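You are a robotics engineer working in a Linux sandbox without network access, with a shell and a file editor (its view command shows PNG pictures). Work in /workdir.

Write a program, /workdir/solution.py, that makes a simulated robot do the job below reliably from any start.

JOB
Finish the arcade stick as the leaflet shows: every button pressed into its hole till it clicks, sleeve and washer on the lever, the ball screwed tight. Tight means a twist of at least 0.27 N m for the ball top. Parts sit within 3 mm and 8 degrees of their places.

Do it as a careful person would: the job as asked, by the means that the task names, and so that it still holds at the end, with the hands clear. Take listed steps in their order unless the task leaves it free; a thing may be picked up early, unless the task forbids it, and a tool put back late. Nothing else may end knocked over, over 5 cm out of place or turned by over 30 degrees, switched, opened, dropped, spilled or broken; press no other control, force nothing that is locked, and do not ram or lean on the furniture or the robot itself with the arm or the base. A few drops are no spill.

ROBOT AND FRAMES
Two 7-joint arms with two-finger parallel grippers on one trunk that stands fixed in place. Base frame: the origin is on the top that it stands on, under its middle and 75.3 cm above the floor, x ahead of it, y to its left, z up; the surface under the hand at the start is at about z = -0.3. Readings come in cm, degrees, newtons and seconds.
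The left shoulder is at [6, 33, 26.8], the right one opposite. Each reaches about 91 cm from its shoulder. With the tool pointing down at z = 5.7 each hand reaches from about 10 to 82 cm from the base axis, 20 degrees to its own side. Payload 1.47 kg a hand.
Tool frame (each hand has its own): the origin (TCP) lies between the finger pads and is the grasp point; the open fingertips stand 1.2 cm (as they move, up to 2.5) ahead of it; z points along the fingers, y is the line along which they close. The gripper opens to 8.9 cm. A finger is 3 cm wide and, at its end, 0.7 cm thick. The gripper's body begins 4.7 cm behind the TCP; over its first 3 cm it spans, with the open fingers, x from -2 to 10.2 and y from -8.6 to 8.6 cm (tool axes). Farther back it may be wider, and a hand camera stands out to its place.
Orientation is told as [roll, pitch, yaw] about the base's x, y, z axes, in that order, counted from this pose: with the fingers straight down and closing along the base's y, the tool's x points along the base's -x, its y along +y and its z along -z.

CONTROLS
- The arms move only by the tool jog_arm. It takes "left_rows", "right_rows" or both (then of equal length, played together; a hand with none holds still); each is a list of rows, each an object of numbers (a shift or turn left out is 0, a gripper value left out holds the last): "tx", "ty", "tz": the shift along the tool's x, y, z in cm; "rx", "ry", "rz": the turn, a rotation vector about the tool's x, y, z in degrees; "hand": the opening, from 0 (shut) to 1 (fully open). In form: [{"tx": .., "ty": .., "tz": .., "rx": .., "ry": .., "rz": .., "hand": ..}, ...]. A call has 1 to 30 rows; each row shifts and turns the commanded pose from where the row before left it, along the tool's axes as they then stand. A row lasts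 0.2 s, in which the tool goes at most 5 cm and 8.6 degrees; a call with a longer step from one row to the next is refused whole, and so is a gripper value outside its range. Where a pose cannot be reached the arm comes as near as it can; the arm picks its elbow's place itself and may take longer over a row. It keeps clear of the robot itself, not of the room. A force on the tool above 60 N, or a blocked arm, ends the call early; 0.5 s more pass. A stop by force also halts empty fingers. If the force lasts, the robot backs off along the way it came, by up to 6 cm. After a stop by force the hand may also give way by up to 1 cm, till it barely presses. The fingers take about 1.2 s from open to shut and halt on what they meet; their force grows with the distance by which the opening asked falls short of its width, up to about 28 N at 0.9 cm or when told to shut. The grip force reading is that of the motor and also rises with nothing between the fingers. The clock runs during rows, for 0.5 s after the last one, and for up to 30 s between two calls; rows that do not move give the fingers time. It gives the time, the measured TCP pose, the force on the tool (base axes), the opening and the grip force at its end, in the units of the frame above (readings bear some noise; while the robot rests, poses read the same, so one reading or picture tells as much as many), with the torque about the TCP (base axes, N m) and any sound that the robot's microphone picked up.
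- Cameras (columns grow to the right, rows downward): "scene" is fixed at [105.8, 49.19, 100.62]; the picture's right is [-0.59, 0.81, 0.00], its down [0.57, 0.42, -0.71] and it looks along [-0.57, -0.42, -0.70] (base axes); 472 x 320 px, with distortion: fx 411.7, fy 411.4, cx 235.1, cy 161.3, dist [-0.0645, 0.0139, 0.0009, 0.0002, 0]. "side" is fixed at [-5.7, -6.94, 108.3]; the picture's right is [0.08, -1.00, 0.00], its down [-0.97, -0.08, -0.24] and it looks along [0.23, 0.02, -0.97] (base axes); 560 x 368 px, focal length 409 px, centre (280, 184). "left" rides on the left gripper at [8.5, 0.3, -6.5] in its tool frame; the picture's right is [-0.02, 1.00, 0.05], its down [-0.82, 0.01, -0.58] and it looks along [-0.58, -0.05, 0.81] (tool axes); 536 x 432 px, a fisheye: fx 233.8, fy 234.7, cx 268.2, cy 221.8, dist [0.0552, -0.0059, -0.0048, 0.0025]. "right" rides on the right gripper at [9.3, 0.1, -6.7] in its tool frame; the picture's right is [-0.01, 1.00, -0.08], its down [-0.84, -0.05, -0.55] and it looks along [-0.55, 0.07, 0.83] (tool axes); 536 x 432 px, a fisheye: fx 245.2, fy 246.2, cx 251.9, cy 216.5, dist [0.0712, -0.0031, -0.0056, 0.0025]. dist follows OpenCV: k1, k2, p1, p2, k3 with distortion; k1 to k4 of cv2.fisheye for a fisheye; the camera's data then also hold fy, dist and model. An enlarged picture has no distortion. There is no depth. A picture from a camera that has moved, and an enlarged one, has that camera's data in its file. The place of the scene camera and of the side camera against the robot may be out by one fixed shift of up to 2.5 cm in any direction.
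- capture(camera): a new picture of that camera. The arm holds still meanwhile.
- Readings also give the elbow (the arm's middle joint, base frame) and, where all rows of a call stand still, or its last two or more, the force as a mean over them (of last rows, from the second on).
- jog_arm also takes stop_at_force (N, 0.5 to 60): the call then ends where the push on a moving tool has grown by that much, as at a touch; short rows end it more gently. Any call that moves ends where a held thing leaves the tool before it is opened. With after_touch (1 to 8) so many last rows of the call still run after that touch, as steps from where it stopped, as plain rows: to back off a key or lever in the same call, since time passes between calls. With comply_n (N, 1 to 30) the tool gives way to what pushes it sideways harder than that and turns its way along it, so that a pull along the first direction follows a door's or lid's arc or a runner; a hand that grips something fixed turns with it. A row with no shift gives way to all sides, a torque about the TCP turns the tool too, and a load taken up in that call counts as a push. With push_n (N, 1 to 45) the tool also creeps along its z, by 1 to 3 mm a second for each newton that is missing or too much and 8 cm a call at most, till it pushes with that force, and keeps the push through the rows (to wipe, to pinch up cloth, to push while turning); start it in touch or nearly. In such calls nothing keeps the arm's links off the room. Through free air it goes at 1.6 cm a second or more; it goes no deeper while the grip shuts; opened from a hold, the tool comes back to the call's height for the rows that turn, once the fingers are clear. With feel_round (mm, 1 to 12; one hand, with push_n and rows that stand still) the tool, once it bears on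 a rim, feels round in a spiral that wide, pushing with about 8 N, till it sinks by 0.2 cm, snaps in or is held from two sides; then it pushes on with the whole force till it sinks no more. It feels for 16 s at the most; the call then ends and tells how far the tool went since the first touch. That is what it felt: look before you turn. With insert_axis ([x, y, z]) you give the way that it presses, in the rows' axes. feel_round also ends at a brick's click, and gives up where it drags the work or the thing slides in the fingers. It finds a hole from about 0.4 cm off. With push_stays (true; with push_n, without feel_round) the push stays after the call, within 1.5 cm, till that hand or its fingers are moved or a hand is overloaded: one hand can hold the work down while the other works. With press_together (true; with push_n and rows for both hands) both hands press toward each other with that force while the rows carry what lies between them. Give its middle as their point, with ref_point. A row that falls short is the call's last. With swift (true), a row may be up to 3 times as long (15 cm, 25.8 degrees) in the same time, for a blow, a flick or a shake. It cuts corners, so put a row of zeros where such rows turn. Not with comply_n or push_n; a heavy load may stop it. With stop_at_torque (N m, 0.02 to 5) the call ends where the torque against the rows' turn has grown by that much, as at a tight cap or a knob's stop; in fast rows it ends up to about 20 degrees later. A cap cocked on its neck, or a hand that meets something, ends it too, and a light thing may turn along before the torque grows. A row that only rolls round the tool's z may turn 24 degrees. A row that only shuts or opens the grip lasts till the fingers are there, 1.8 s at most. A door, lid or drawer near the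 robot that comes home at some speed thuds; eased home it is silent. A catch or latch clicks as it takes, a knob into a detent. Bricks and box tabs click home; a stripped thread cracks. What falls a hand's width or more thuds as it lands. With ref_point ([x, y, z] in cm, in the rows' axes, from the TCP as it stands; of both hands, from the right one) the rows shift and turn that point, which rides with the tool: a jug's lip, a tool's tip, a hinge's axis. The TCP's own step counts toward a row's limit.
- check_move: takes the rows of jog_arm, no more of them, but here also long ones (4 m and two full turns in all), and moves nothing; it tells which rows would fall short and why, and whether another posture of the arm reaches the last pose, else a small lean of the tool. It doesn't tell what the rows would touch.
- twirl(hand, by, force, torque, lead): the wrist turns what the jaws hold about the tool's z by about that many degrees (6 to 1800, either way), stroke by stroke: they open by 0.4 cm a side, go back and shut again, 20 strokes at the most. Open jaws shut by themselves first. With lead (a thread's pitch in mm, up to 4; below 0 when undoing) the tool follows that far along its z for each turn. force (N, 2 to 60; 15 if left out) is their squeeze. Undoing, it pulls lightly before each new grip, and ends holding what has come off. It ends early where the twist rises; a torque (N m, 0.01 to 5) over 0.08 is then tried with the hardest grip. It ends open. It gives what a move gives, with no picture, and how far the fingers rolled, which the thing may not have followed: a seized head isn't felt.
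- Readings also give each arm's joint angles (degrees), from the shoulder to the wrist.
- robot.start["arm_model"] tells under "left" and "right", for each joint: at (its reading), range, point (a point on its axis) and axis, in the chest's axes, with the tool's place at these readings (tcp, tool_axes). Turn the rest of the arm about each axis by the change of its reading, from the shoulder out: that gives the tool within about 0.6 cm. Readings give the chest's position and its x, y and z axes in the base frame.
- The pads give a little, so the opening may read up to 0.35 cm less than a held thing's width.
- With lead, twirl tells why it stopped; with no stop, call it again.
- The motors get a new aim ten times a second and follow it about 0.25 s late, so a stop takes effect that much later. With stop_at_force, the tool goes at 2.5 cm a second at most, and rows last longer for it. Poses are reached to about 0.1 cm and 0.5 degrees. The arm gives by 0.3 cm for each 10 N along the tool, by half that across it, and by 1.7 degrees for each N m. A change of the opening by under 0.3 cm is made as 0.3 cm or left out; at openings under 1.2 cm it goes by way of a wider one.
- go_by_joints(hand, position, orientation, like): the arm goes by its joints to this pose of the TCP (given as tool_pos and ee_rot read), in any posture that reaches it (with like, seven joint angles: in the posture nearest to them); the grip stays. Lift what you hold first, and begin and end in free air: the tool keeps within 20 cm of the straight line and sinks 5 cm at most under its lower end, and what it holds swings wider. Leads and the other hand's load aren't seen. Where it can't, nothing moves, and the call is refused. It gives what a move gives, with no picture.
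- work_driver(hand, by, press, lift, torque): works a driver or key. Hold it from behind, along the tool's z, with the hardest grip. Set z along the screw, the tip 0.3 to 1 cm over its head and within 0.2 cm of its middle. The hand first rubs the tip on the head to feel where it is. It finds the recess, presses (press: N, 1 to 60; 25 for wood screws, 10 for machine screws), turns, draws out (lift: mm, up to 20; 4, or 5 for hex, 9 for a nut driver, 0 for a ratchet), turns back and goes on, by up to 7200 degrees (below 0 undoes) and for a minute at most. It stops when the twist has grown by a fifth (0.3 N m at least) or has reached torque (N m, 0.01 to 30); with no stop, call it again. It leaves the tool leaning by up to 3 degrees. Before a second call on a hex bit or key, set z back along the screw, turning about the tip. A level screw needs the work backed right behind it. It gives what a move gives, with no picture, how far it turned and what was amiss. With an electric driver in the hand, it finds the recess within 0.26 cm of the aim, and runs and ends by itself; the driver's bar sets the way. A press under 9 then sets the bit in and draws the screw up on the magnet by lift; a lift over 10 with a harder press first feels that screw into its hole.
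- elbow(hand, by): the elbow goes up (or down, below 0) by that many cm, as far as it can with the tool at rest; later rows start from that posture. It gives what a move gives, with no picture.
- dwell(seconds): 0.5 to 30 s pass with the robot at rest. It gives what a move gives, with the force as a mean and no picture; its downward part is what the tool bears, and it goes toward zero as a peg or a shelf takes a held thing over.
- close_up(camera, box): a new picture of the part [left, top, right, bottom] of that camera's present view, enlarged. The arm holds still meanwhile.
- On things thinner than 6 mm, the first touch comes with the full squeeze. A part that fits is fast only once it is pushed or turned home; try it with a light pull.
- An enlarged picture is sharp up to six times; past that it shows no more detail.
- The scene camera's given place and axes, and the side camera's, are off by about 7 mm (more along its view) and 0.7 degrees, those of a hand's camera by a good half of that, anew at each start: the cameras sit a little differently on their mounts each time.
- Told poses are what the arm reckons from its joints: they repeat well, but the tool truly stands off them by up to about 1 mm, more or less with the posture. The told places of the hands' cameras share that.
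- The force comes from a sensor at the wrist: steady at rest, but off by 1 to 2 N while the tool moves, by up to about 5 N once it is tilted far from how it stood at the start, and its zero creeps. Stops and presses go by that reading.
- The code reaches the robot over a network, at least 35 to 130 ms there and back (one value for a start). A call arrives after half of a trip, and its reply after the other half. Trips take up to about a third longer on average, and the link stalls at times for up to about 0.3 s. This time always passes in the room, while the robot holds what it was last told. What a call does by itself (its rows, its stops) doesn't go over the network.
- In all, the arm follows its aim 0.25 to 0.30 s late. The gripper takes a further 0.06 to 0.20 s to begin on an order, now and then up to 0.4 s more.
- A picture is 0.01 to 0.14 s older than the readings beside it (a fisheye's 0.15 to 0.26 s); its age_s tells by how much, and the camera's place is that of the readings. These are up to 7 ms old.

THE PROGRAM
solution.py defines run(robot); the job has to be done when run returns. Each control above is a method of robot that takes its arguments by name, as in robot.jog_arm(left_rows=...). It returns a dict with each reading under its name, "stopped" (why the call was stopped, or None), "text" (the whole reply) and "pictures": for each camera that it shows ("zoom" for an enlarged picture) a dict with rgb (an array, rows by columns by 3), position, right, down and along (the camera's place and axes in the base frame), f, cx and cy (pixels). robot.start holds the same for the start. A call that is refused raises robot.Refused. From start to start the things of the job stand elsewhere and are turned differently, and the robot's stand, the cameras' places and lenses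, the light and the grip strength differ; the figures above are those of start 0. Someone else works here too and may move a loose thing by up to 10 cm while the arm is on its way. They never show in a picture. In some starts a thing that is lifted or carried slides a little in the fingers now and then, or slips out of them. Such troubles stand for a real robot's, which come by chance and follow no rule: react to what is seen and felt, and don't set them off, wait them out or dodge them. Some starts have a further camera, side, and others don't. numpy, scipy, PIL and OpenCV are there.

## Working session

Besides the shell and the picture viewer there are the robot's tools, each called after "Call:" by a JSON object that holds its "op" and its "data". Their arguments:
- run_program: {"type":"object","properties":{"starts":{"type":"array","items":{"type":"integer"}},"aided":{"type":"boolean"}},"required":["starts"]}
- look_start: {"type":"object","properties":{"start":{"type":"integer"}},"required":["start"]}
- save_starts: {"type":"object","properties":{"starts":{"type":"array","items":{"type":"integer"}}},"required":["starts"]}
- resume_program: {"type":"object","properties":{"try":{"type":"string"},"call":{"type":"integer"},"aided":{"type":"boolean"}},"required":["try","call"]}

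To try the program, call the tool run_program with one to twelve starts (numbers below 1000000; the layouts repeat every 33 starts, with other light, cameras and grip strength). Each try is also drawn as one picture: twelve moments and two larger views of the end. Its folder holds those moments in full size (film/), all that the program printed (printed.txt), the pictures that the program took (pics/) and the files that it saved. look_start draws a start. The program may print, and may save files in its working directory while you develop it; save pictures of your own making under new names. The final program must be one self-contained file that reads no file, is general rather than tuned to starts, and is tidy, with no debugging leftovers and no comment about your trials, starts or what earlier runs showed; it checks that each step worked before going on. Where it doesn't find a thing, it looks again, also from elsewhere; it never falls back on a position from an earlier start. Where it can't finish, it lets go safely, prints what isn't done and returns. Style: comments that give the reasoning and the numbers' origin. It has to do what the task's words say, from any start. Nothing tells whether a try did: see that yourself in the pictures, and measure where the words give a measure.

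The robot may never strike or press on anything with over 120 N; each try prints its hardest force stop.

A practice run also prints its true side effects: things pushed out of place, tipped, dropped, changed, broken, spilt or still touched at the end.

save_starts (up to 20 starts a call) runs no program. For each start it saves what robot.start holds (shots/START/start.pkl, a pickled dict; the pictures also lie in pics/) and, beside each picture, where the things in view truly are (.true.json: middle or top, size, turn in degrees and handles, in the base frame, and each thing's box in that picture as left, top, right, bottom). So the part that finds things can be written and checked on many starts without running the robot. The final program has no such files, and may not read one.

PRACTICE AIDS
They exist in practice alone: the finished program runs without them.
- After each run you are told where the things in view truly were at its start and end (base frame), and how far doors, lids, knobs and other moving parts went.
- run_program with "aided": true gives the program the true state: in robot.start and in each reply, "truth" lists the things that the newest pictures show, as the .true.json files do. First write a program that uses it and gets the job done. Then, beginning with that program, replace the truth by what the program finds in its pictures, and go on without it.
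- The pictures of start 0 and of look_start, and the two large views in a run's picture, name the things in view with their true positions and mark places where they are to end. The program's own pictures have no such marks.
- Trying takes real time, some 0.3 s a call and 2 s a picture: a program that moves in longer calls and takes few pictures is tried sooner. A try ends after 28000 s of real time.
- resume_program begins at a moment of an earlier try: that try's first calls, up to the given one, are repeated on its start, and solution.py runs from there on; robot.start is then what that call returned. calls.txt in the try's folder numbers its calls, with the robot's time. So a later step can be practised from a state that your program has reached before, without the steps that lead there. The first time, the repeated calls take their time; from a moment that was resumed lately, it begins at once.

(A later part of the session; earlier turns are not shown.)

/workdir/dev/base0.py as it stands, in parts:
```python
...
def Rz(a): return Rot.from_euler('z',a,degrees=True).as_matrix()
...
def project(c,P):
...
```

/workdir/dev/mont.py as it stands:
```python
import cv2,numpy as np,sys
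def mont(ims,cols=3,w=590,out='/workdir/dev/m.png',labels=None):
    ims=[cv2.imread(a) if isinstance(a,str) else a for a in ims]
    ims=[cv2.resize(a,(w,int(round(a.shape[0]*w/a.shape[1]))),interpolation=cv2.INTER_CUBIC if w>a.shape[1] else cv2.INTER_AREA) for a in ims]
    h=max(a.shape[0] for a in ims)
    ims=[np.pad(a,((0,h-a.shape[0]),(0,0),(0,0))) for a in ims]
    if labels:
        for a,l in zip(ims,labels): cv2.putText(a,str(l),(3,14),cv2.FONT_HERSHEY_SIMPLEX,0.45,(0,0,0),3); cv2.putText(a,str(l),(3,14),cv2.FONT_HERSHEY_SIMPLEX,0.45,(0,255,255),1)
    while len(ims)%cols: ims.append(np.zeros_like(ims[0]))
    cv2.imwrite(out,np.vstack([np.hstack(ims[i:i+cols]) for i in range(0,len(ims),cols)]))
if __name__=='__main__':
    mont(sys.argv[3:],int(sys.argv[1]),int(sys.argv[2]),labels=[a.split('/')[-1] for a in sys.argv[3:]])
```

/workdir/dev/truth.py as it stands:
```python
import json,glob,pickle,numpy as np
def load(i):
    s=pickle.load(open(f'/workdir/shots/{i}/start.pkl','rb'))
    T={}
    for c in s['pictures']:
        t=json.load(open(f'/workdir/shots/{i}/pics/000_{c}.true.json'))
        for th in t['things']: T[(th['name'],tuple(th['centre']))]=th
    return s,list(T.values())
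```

View /workdir/dev/m.png

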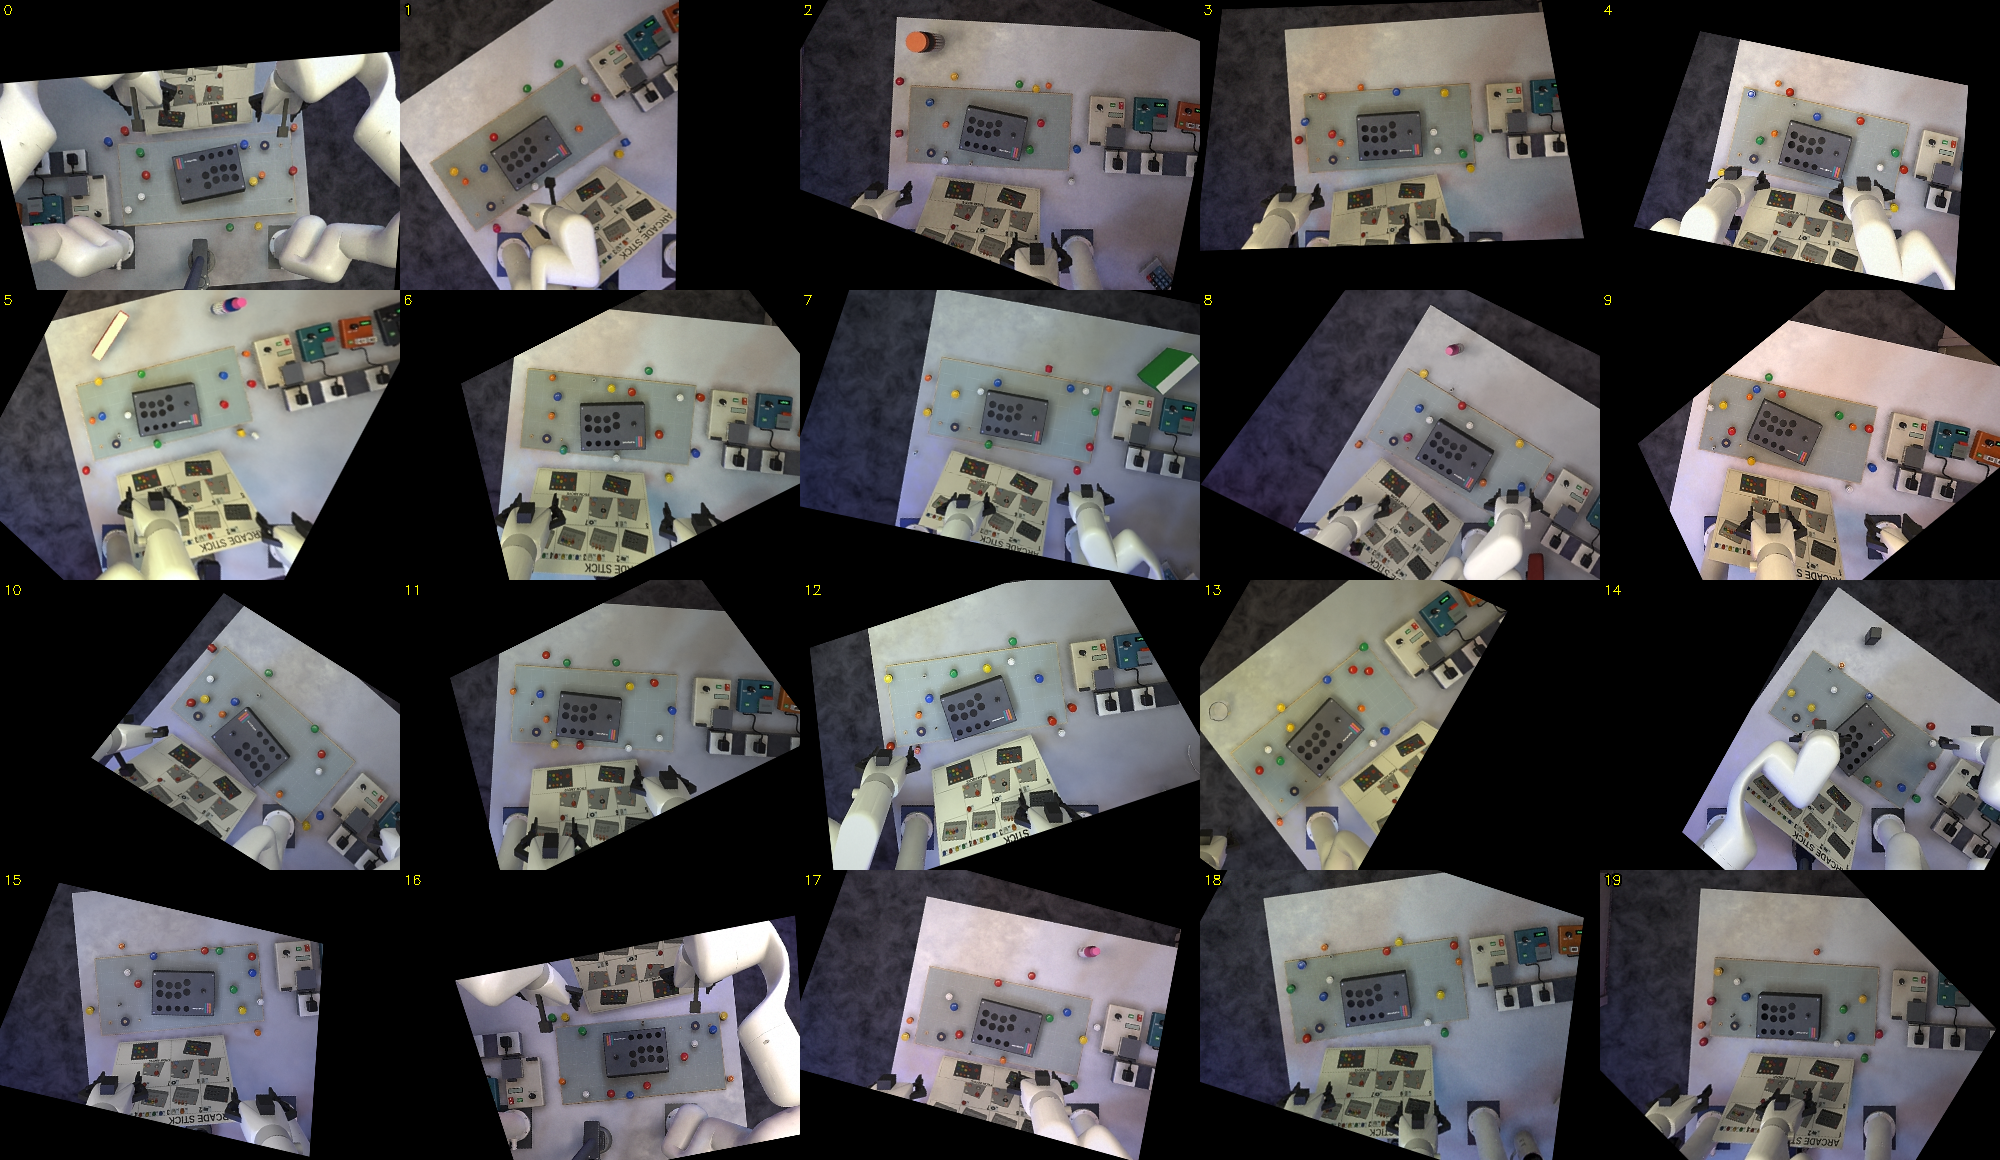

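View /workdir/dev/m2.png

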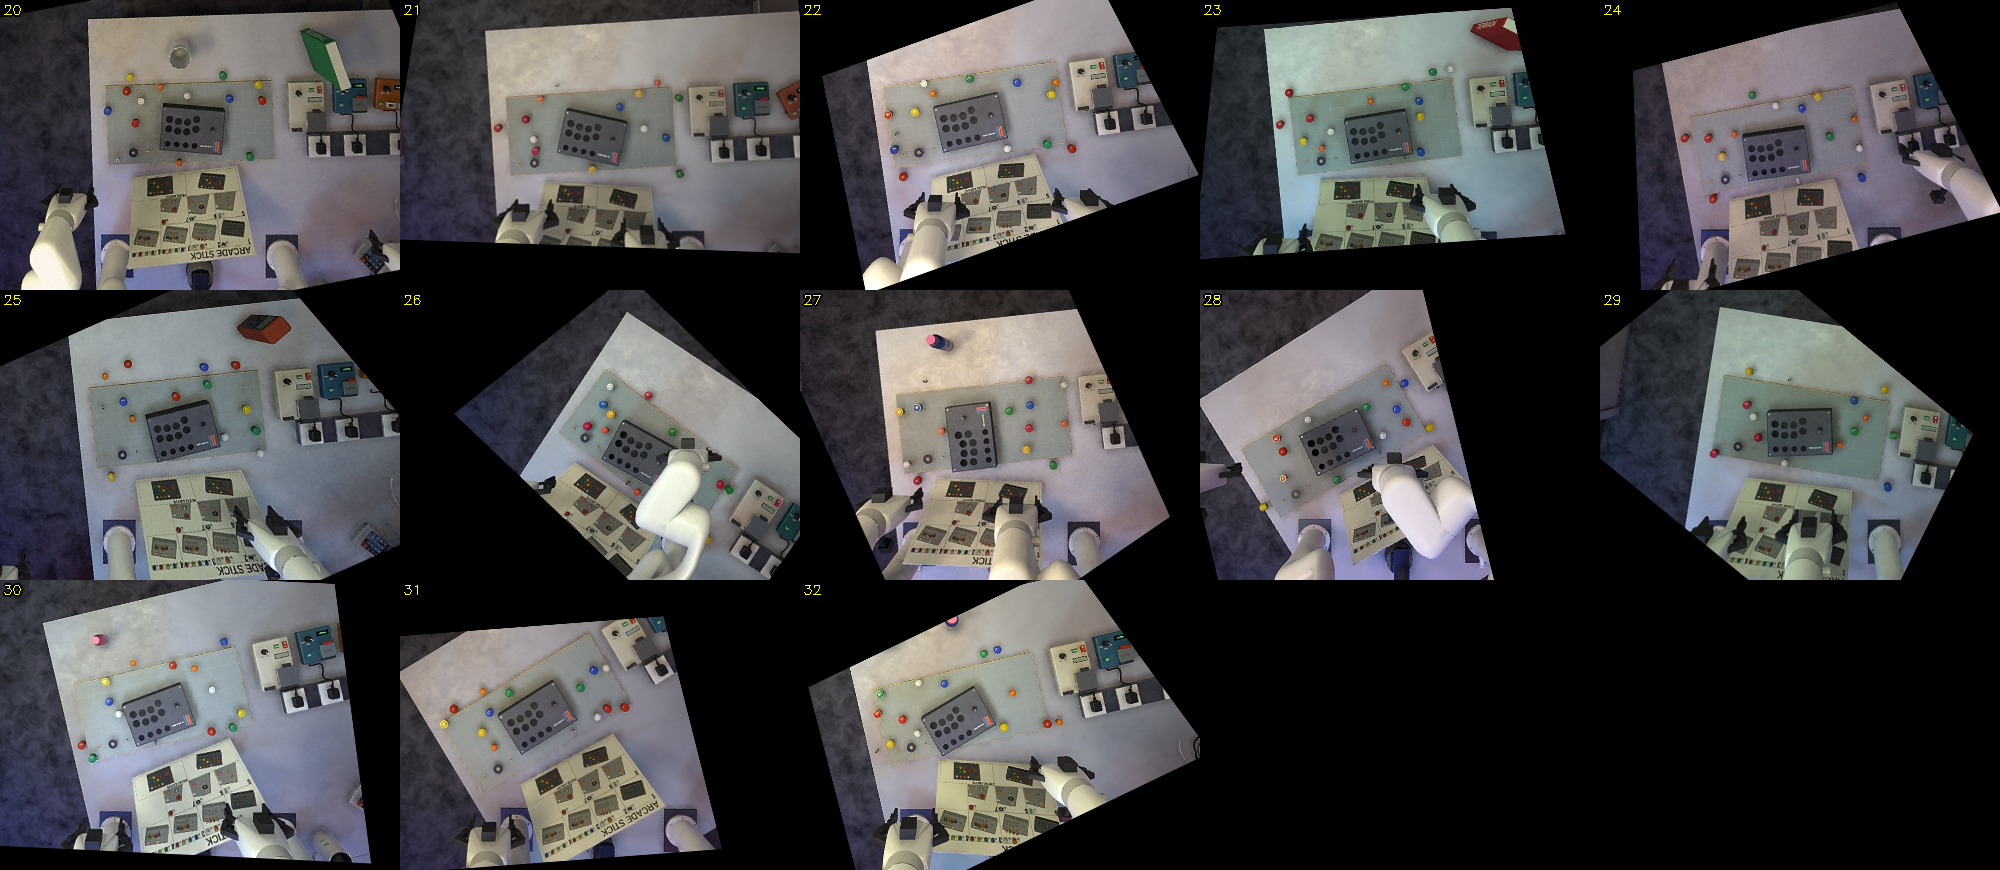

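Call:
{"op": "run_program", "data": {"starts": [3], "aided": true}}

```text
start 3: the program ran to its end; ended at 159 s after 131 calls; force stops 0; side effects: none; picture: runs/005_start3/film.png
truly, at the start (base frame, cm): arcade stick case middle [53.3, 5.7, 3.8], turned 94.0 degrees; shaft sleeve middle [68.1, 36.7, 1.1], turned 82.0 degrees; dust washer middle [43.2, 27.9, 1.3], turned -99.0 degrees; large red pushbutton middle [53.4, 28.2, 1.3], turned 57.0 degrees; large yellow pushbutton middle [40.0, -26.4, 0.4], turned -167.0 degrees; large green pushbutton middle [46.0, -23.2, 1.3], turned 138.0 degrees; large blue pushbutton middle [70.0, 2.9, 1.3], turned 56.0 degrees; large blue pushbutton middle [58.2, 38.9, 1.3], turned -144.0 degrees; large red pushbutton middle [68.2, 32.2, 1.3], turned -24.0 degrees; large yellow pushbutton middle [69.7, -15.8, 1.3], turned -83.0 degrees; large green pushbutton middle [51.9, -29.6, 0.4], turned -148.0 degrees; small white pushbutton middle [54.5, -11.6, 1.3], turned 97.0 degrees; small orange pushbutton middle [50.0, 24.8, 1.3], turned 145.0 degrees; small orange pushbutton middle [71.7, 17.0, 0.4], turned -138.0 degrees; small white pushbutton middle [47.2, -13.2, 1.3], turned -13.0 degrees; ball top middle [50.7, 41.7, 0.7], turned 86.0 degrees
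truly, at the end (base frame, cm): arcade stick case middle [53.4, 5.7, 3.8], turned 94.0 degrees; shaft sleeve middle [68.2, 36.7, 1.1], turned 82.0 degrees; dust washer middle [43.2, 27.9, 1.3], turned -99.0 degrees; large red pushbutton middle [53.4, 28.2, 1.3], turned 57.0 degrees; large yellow pushbutton middle [40.0, -26.4, 0.4], turned -167.0 degrees; large green pushbutton middle [46.0, -23.2, 1.3], turned 138.0 degrees; large blue pushbutton middle [70.1, 2.9, 1.3], turned 56.0 degrees; large blue pushbutton middle [58.2, 38.9, 1.3], turned -144.0 degrees; large red pushbutton middle [68.2, 32.2, 1.3], turned -24.0 degrees; large yellow pushbutton middle [69.7, -15.9, 1.3], turned -83.0 degrees; large green pushbutton middle [51.9, -29.6, 0.4], turned -148.0 degrees; small white pushbutton middle [54.5, -11.6, 1.3], turned 97.0 degrees; small orange pushbutton middle [50.0, 24.8, 1.3], turned 145.0 degrees; small orange pushbutton middle [71.7, 17.0, 0.4], turned -138.0 degrees; small white pushbutton middle [47.2, -13.2, 1.3], turned -13.0 degrees; ball top middle [50.7, 41.7, 0.7], turned 86.0 degrees
the force on the tool changed by as much as was asked; the commanded pose now lies on the row's line, as far along as the tool got ["left joints allow a turn about the tool's z of: [230.0, -20.0]", "stopped in row 16 (left hand): the force on the tool changed by as much as was asked; the commanded pose now lies on the row's line, as far along as the tool got"] []
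dwell t=55.8 (2.2s) [59.34, -0.93, 6.7] [0.0, -0.1, -176.0] [-0.2, -0.1, 0.5] [0.01, -0.01, 0.0] 4.9 0.0 None [] []
jog_arm t=58.4 (0.7s) [59.19, -0.87, 12.82] [0.0, -0.1, -176.0] [0.0, 0.0, 0.1] [0.01, 0.0, 0.01] 6.7 0.0 None ["left joints allow a turn about the tool's z of: [230.0, -150.0]"] []
jog_arm t=64.2 (3.7s) [59.3, -0.98, 6.36] [0.0, -0.1, -176.0] [0.0, 0.0, 0.6] [0.02, -0.01, 0.0] 6.7 0.0 stopped in row 18 (left hand): the force on the tool changed by as much as was asked; the commanded pose now lies on the row's line, as far along as the tool got ["left joints allow a turn about the tool's z of: [230.0, -10.0]", "stopped in row 18 (left hand): the force on the tool changed by as much as was asked; the commanded pose now lies on the row's line, as far along as the tool got"] []
dwell t=65.3 (1.8s) [59.3, -0.98, 6.36] [0.0, -0.1, -176.0] [0.0, -0.1, 0.5] [0.02, 0.0, 0.01] 6.7 0.0 None [] []
{'name': 'shaft sleeve', 'centre': [68.1, 36.7, 1.1], 'size': [1.2, 1.2, 2.3], 'yaw': 82.0, 'tilt': 0, 'foot_top_z': [0.0, 2.3]}
{'name': 'dust washer', 'centre': [43.2, 27.9, 1.3], 'size': [3.5, 3.5, 0.2], 'yaw': -99.0, 'tilt': 0, 'foot_top_z': [1.2, 1.4]}
{'name': 'large red pushbutton', 'centre': [53.4, 28.2, 1.3], 'size': [3.1, 3.1, 2.6], 'yaw': 57.0, 'tilt': 0, 'foot_top_z': [0.0, 2.6]}
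{'name': 'large blue pushbutton', 'centre': [70.0, 2.9, 1.3], 'size': [3.1, 3.1, 2.6], 'yaw': 56.0, 'tilt': 0, 'foot_top_z': [0.0, 2.6]}
{'name': 'large blue pushbutton', 'centre': [58.2, 38.9, 1.3], 'size': [3.1, 3.1, 2.6], 'yaw': -144.0, 'tilt': 0, 'foot_top_z': [0.0, 2.6]}
{'name': 'large red pushbutton', 'centre': [68.2, 32.2, 1.3], 'size': [3.1, 3.1, 2.6], 'yaw': -24.0, 'tilt': 0, 'foot_top_z': [0.0, 2.6]}
{'name': 'small orange pushbutton', 'centre': [50.0, 24.8, 1.3], 'size': [2.5, 2.5, 2.6], 'yaw': 145.0, 'tilt': 0, 'foot_top_z': [0.0, 2.6]}
{'name': 'small orange pushbutton', 'centre': [71.7, 17.0, 0.4], 'size': [2.5, 2.5, 2.6], 'yaw': -138.0, 'tilt': 0, 'foot_top_z': [-0.9, 1.7]}
{'name': 'ball top', 'centre': [50.7, 41.7, 0.7], 'size': [3.3, 3.3, 3.2], 'yaw': 86.0, 'tilt': 0, 'foot_top_z': [-0.9, 2.3]}
```

```bash
cd /workdir; ls runs/005_start3; cut -c1-230 runs/005_start3/printed.txt | head -38; ls runs/005_start3/pics | grep png | tr '\n' ' '; du -sh runs/005_start3; df -h . | tail -1
```

```text
calls.txt
film
film.png
log.pkl
pics
printed.txt
solution.py
/workdir/runs/005_start3 ['.link', 'solution.py', 'printed.txt', 'pics'] 2 3.13.15 (main, Aug  5 2026, 12:25:43) [GCC 15.3.0]
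{'name': 'arcade stick case', 'centre': [53.3, 5.7, 3.8], 'size': [24.5, 16.8, 7.6], 'yaw': 94.0, 'tilt': 0, 'foot_top_z': [0.0, 7.7]}
jog_arm t=1.0 (0.9s) [44.73, 32.17, 33.07] [0.0, -0.1, -0.1] [0.0, -0.2, 0.1] [0.02, -0.01, 0.0] 8.89 0.1 None ["left joints allow a turn about the tool's z of: [60.0, -350.0]"] []
jog_arm t=3.3 (1.8s) [51.8, 3.06, 21.88] [0.1, 0.0, 60.1] [-0.5, -0.3, 0.0] [0.02, -0.05, 0.0] 8.89 0.1 None ["left joints allow a turn about the tool's z of: [80.0, -170.0]"] []
[66.3, 18.8, -38.1, 98.9, 12.5, 66.8, -95.3]
jog_arm t=5.8 (1.9s) [54.87, 3.2, 20.1] [0.0, -0.1, 120.0] [0.1, 0.0, 0.1] [0.0, 0.01, 0.0] 8.89 0.1 None ["left joints allow a turn about the tool's z of: [140.0, -240.0]"] []
[68.3, 27.7, -45.6, 93.4, 20.9, 67.9, -42.0]
jog_arm t=8.2 (1.8s) [56.29, 5.66, 20.0] [0.1, -0.1, -179.9] [-0.1, -0.1, 0.1] [0.01, -0.01, 0.0] 8.89 0.1 None ["left joints allow a turn about the tool's z of: [200.0, -180.0]"] []
[72.6, 32.3, -56.1, 93.1, 28.3, 69.9, 10.7]
jog_arm t=10.6 (1.8s) [54.74, 8.32, 20.01] [0.4, 0.0, -120.2] [0.0, 0.1, 0.0] [0.0, 0.0, 0.0] 8.89 0.1 None ["left joints allow a turn about the tool's z of: [260.0, -120.0]"] []
[83.7, 35.0, -71.1, 100.1, 35.3, 70.7, 63.3]
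jog_arm t=12.9 (1.8s) [48.34, 5.65, 22.02] [-0.1, -20.2, 179.8] [0.2, 0.0, 0.0] [0.0, 0.02, 0.01] 8.89 0.1 None ["left joints allow a turn about the tool's z of: [200.0, -180.0]"] []
[67.9, 31.1, -52.5, 87.0, 29.4, 94.2, 12.0]
refused -71 is not a number from 0 to 432
jog_arm t=15.3 (2.2s) [50.78, 9.96, 22.01] [-0.2, -25.1, 120.2] [-0.1, -0.2, 0.0] [0.03, -0.02, -0.01] 8.89 0.1 None ["left joints allow a turn about the tool's z of: [150.0, -180.0]"] []
[65.4, 32.4, -44.3, 83.1, 6.6, 93.2, -38.8]
refused -93 is not a number from 0 to 432
jog_arm t=17.2 (1.7s) [54.83, 3.21, 15.0] [0.2, 10.1, 120.2] [-0.4, 0.0, -0.1] [0.0, -0.05, 0.01] 8.89 0.1 None ["left joints allow a turn about the tool's z of: [140.0, -240.0]"] []
[65.6, 23.1, -39.7, 108.4, 27.2, 47.7, -48.0]
jog_arm t=19.4 (1.8s) [55.92, -5.75, 12.31] [0.0, -0.2, 120.4] [0.3, 0.1, 0.5] [-0.02, 0.02, 0.0] 8.89 0.0 None ["left joints allow a turn about the tool's z of: [170.0, -110.0]"] []
jog_arm t=21.8 (2.1s) [57.85, -2.34, 12.26] [0.1, -0.1, 180.0] [-0.1, 0.2, -0.1] [-0.03, -0.02, 0.0] 8.89 0.0 None ["left joints allow a turn about the tool's z of: [230.0, -130.0]"] []
jog_arm t=24.3 (2.1s) [55.16, 1.49, 12.27] [0.4, -0.2, -110.1] [0.0, 0.2, 0.2] [-0.01, -0.01, 0.01] 8.89 0.1 None ["left joints allow a turn about the tool's z of: [310.0, -90.0]"] []
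jog_arm t=27.6 (1.0s) [59.31, -0.9, 12.96] [-0.5, 0.1, -176.0] [-0.2, 0.1, -0.1] [-0.01, -0.03, 0.0] 0.0 21.0 None ["left joints allow a turn about the tool's z of: [230.0, -150.0]"] []
jog_arm t=31.9 (3.8s) [59.26, -0.94, 6.84] [-0.1, -0.2, -175.9] [-0.3, 0.4, 0.8] [-0.01, 0.01, 0.01] 0.0 21.5 stopped in row 14 (left hand): the force on the tool changed by as much as was asked; the commanded pose now lies on the
dwell t=33.0 (2.3s) [59.27, -0.94, 6.84] [-0.1, -0.2, -175.9] [-0.1, 0.2, 0.4] [-0.01, 0.01, 0.01] 0.0 21.8 None [] []
jog_arm t=34.8 (0.7s) [59.22, -0.82, 13.0] [0.1, 0.2, -176.4] [-0.1, 0.1, -0.1] [-0.02, -0.01, 0.0] 1.3 0.0 None ["left joints allow a turn about the tool's z of: [230.0, -150.0]"] []
jog_arm t=39.1 (3.5s) [59.29, -0.98, 6.92] [-0.1, -0.1, -176.0] [-0.2, 0.2, 0.7] [-0.03, 0.01, 0.0] 1.3 0.0 stopped in row 13 (left hand): the force on the tool changed by as much as was asked; the commanded pose now lies on the r
dwell t=40.2 (2.3s) [59.3, -0.97, 6.92] [-0.1, -0.1, -176.0] [0.0, 0.1, 0.3] [-0.02, 0.03, 0.0] 1.3 0.1 None [] []
jog_arm t=42.0 (0.7s) [59.25, -0.83, 13.0] [0.0, -0.1, -176.0] [0.0, 0.2, -0.1] [-0.02, -0.01, 0.0] 3.1 0.0 None ["left joints allow a turn about the tool's z of: [230.0, -150.0]"] []
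jog_arm t=46.3 (3.7s) [59.35, -1.0, 6.89] [-0.1, -0.1, -176.0] [-0.4, 0.1, 0.9] [-0.02, 0.01, 0.0] 3.1 0.1 stopped in row 13 (left hand): the force on the tool changed by as much as was asked; the commanded pose now lies on the ro
dwell t=47.4 (2.1s) [59.36, -1.0, 6.89] [0.0, -0.1, -176.0] [-0.2, 0.1, 0.4] [-0.02, 0.0, 0.0] 3.1 0.1 None [] []
jog_arm t=49.3 (0.6s) [59.23, -0.88, 12.98] [0.2, 0.3, -176.0] [0.0, 0.1, 0.0] [-0.01, -0.01, 0.0] 4.9 0.1 None ["left joints allow a turn about the tool's z of: [230.0, -150.0]"] []
jog_arm t=54.8 (3.7s) [59.34, -0.93, 6.7] [0.0, -0.1, -176.0] [-0.3, 0.1, 0.7] [0.0, 0.0, 0.0] 4.9 0.2 stopped in row 16 (left hand): the force on the tool changed by as much as was asked; the commanded pose now lies on the row's 
dwell t=55.8 (2.2s) [59.34, -0.93, 6.7] [0.0, -0.1, -176.0] [-0.2, -0.1, 0.5] [0.01, -0.01, 0.0] 4.9 0.0 None [] []
jog_arm t=58.4 (0.7s) [59.19, -0.87, 12.82] [0.0, -0.1, -176.0] [0.0, 0.0, 0.1] [0.01, 0.0, 0.01] 6.7 0.0 None ["left joints allow a turn about the tool's z of: [230.0, -150.0]"] []
jog_arm t=64.2 (3.7s) [59.3, -0.98, 6.36] [0.0, -0.1, -176.0] [0.0, 0.0, 0.6] [0.02, -0.01, 0.0] 6.7 0.0 stopped in row 18 (left hand): the force on the tool changed by as much as was asked; the commanded pose now lies on the row'
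dwell t=65.3 (1.8s) [59.3, -0.98, 6.36] [0.0, -0.1, -176.0] [0.0, -0.1, 0.5] [0.02, 0.0, 0.01] 6.7 0.0 None [] []
{'name': 'shaft sleeve', 'centre': [68.1, 36.7, 1.1], 'size': [1.2, 1.2, 2.3], 'yaw': 82.0, 'tilt': 0, 'foot_top_z': [0.0, 2.3]}
000_left.png 000_right.png 000_scene.png 000_side.png 003_left.png 004_zoom.png 007_left.png 008_zoom.png 010_left.png 011_zoom.png 013_left.png 014_zoom.png 017_left.png 019_left.png 021_left.png 022_zoom.png 025_zoom.png 027_zoom.png 029_zoom.png 033_left.png 040_left.png 047_left.png 054_left.png 061_left.png 071_zoom.png 076_zoom.png 081_zoom.png 085_zoom.png 090_zoom.png 095_zoom.png 100_zoom.png 104_zoom.png 109_zoom.png 114_zoom.png 119_zoom.png 124_zoom.png 128_zoom.png 133_zoom.png 138_zoom.png 142_zoom.png 147_zoom.png 151_zoom.png 50M	runs/005_start3
/dev/vda        252G  1.6G   80G   2% /
```

View /workdir/runs/005_start3/film.png

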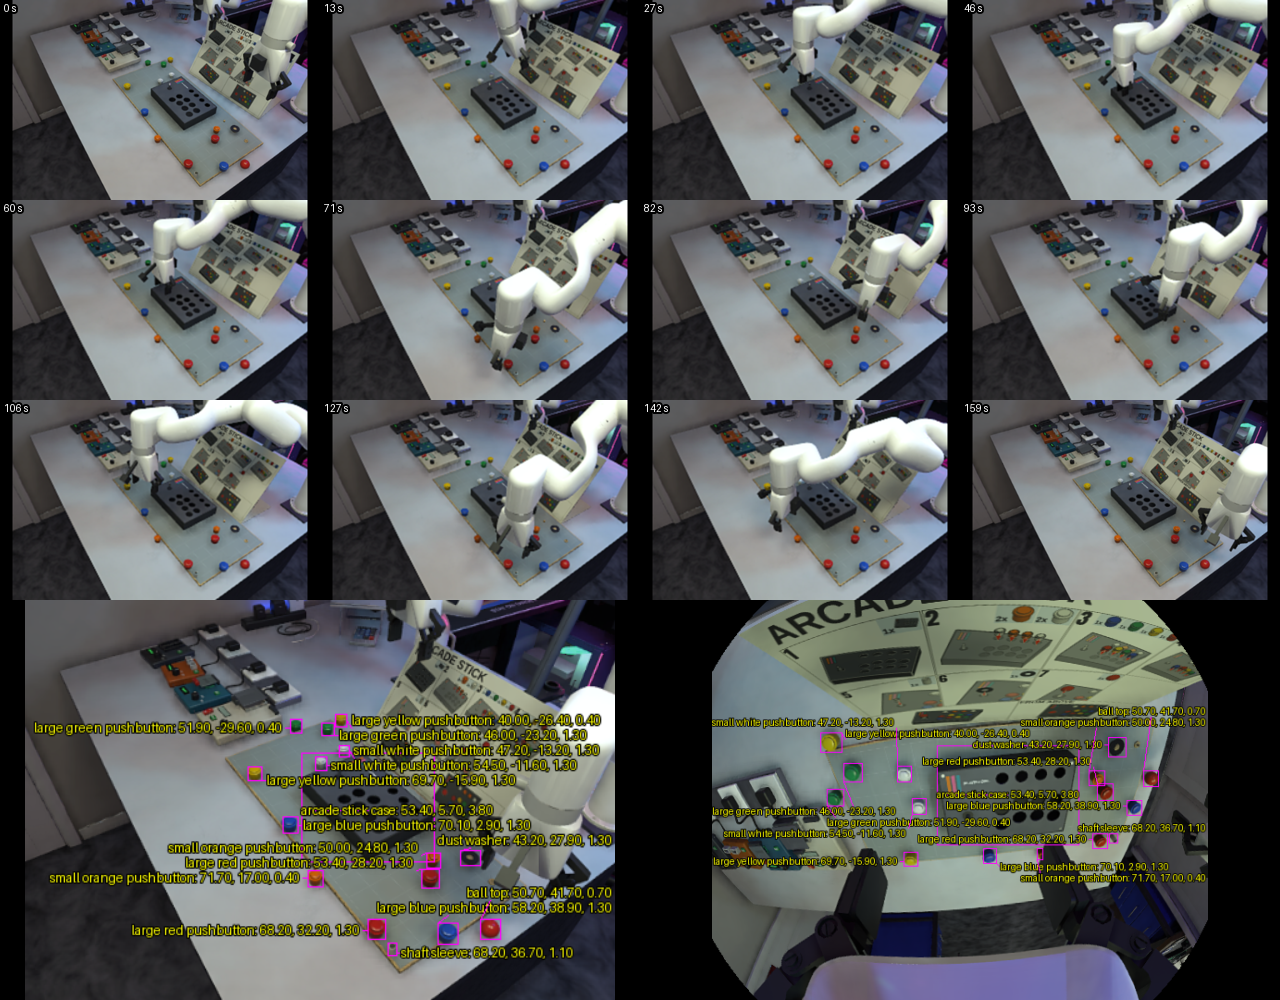

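```bash
cd /workdir; P=runs/005_start3/pics; python3 dev/mont.py 4 480 $P/007_left.png $P/008_zoom.png $P/011_zoom.png $P/019_left.png $P/025_zoom.png $P/027_zoom.png $P/033_left.png $P/047_left.png $P/071_zoom.png $P/076_zoom.png $P/081_zoom.png $P/090_zoom.png $P/095_zoom.png $P/128_zoom.png $P/147_zoom.png $P/151_zoom.png; cat $P/008_zoom.json; echo;  cat $P/007_left.json; echo; cat $P/076_zoom.json
```

```text
{"position": [59.75, -4.67, 26.36], "right": [-0.8373, -0.5394, -0.0895], "down": [-0.5028, 0.6953, 0.5136], "along": [-0.2147, 0.4751, -0.8534], "f": 441.3, "cx": 225.6, "cy": 293.5, "age_s": 0.228}
{"position": [59.76, -4.65, 26.37], "right": [-0.8371, -0.5397, -0.0895], "down": [-0.5031, 0.6951, 0.5136], "along": [-0.215, 0.475, -0.8534], "f": 228.4, "cx": 272.1, "cy": 211.6, "fy": 229.3, "dist": [0.0757, 0.001, -0.006, 0.0009], "model": "fisheye", "age_s": 0.234}
{"position": [75.78, 39.91, 17.59], "right": [0.3853, -0.9184, -0.0894], "down": [-0.7774, -0.3753, 0.5047], "along": [-0.4972, -0.1249, -0.8586], "f": 1508.8, "cx": 148.0, "cy": 371.4, "age_s": 0.224}
```

View /workdir/dev/m.png

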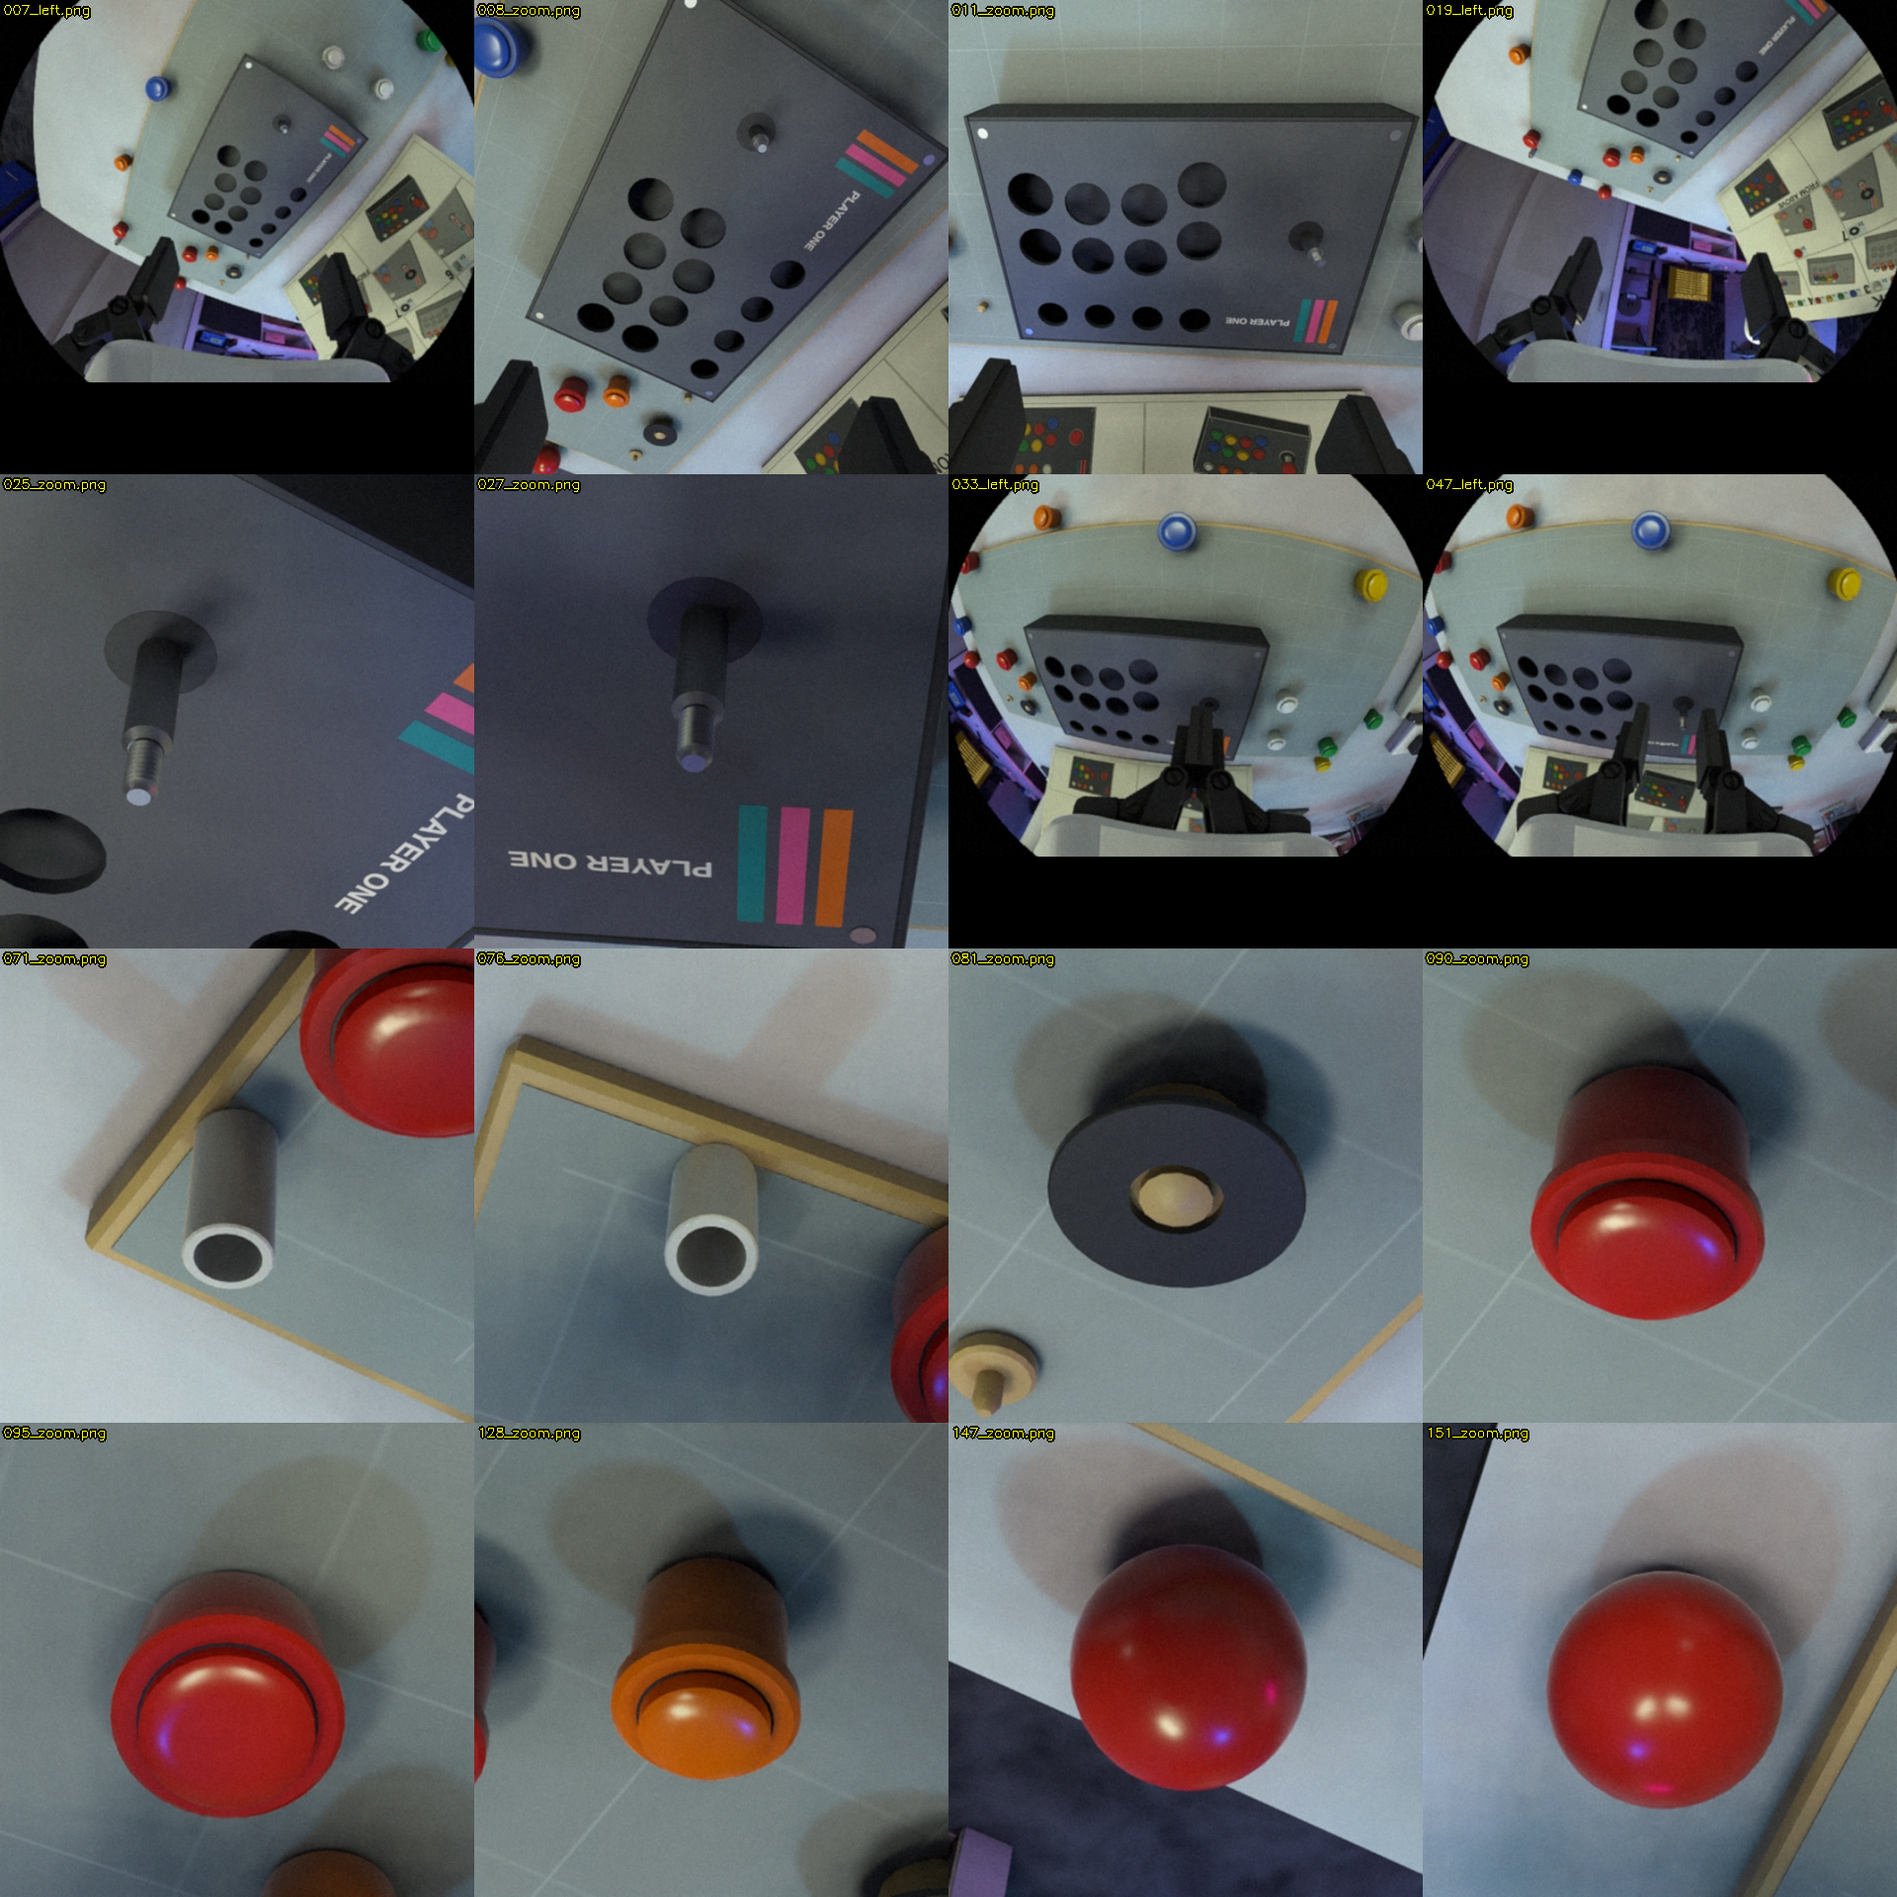

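```bash
cd /workdir
python3 - <<'E'
import sys; sys.path.insert(0,'/workdir/dev')
from base0 import *; from mont import mont
L=pickle.load(open('/workdir/runs/005_start3/log.pkl','rb'))
print([(i,l['tag'][:6],l['rgb'].shape[0]) for i,l in enumerate(L)])
ims=[]
for i in (3,5):
    c=L[i]
    X,Y=np.meshgrid(np.arange(-13,13,.025),np.arange(9,-9,-.025))
    P=np.c_[X.ravel(),Y.ravel(),0*X.ravel()]@Rz(94).T+[53.35,5.7,4.35]
    uv=project(c,P).reshape(*X.shape,2).astype('f4')
    im=cv2.remap(c['rgb'][...,::-1],uv,None,cv2.INTER_CUBIC); im=cv2.convertScaleAbs(im,alpha=1.8)
    for x in range(-12,13,2):
        for y in range(-8,9,2): cv2.circle(im,(int((x+13)*40),int((9-y)*40)),2 if x or y else 4,(0,255,255),-1)
    ims.append(im)
mont(ims[1:],1,1040)
E
```

```text
[(0, 'case', 432), (1, 'case', 536), (2, 'case', 432), (3, 'case', 536), (4, 'case', 432), (5, 'case', 536), (6, 'case', 432), (7, 'case', 536), (8, 'case', 432), (9, 'case', 432), (10, 'case', 432), (11, 'case', 536), (12, 'lever', 536), (13, 'lever', 536), (14, 'lever', 536), (15, 'finger', 432), (16, 'finger', 432), (17, 'finger', 432), (18, 'finger', 432), (19, 'finger', 432), (20, 'shaft ', 536), (21, 'shaft ', 536), (22, 'dust w', 536), (23, 'dust w', 536), (24, 'large ', 536), (25, 'large ', 536), (26, 'large ', 536), (27, 'large ', 536), (28, 'large ', 536), (29, 'large ', 536), (30, 'large ', 536), (31, 'large ', 536), (32, 'small ', 536), (33, 'small ', 536), (34, 'small ', 536), (35, 'small ', 536), (36, 'ball t', 536), (37, 'ball t', 536)]
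```

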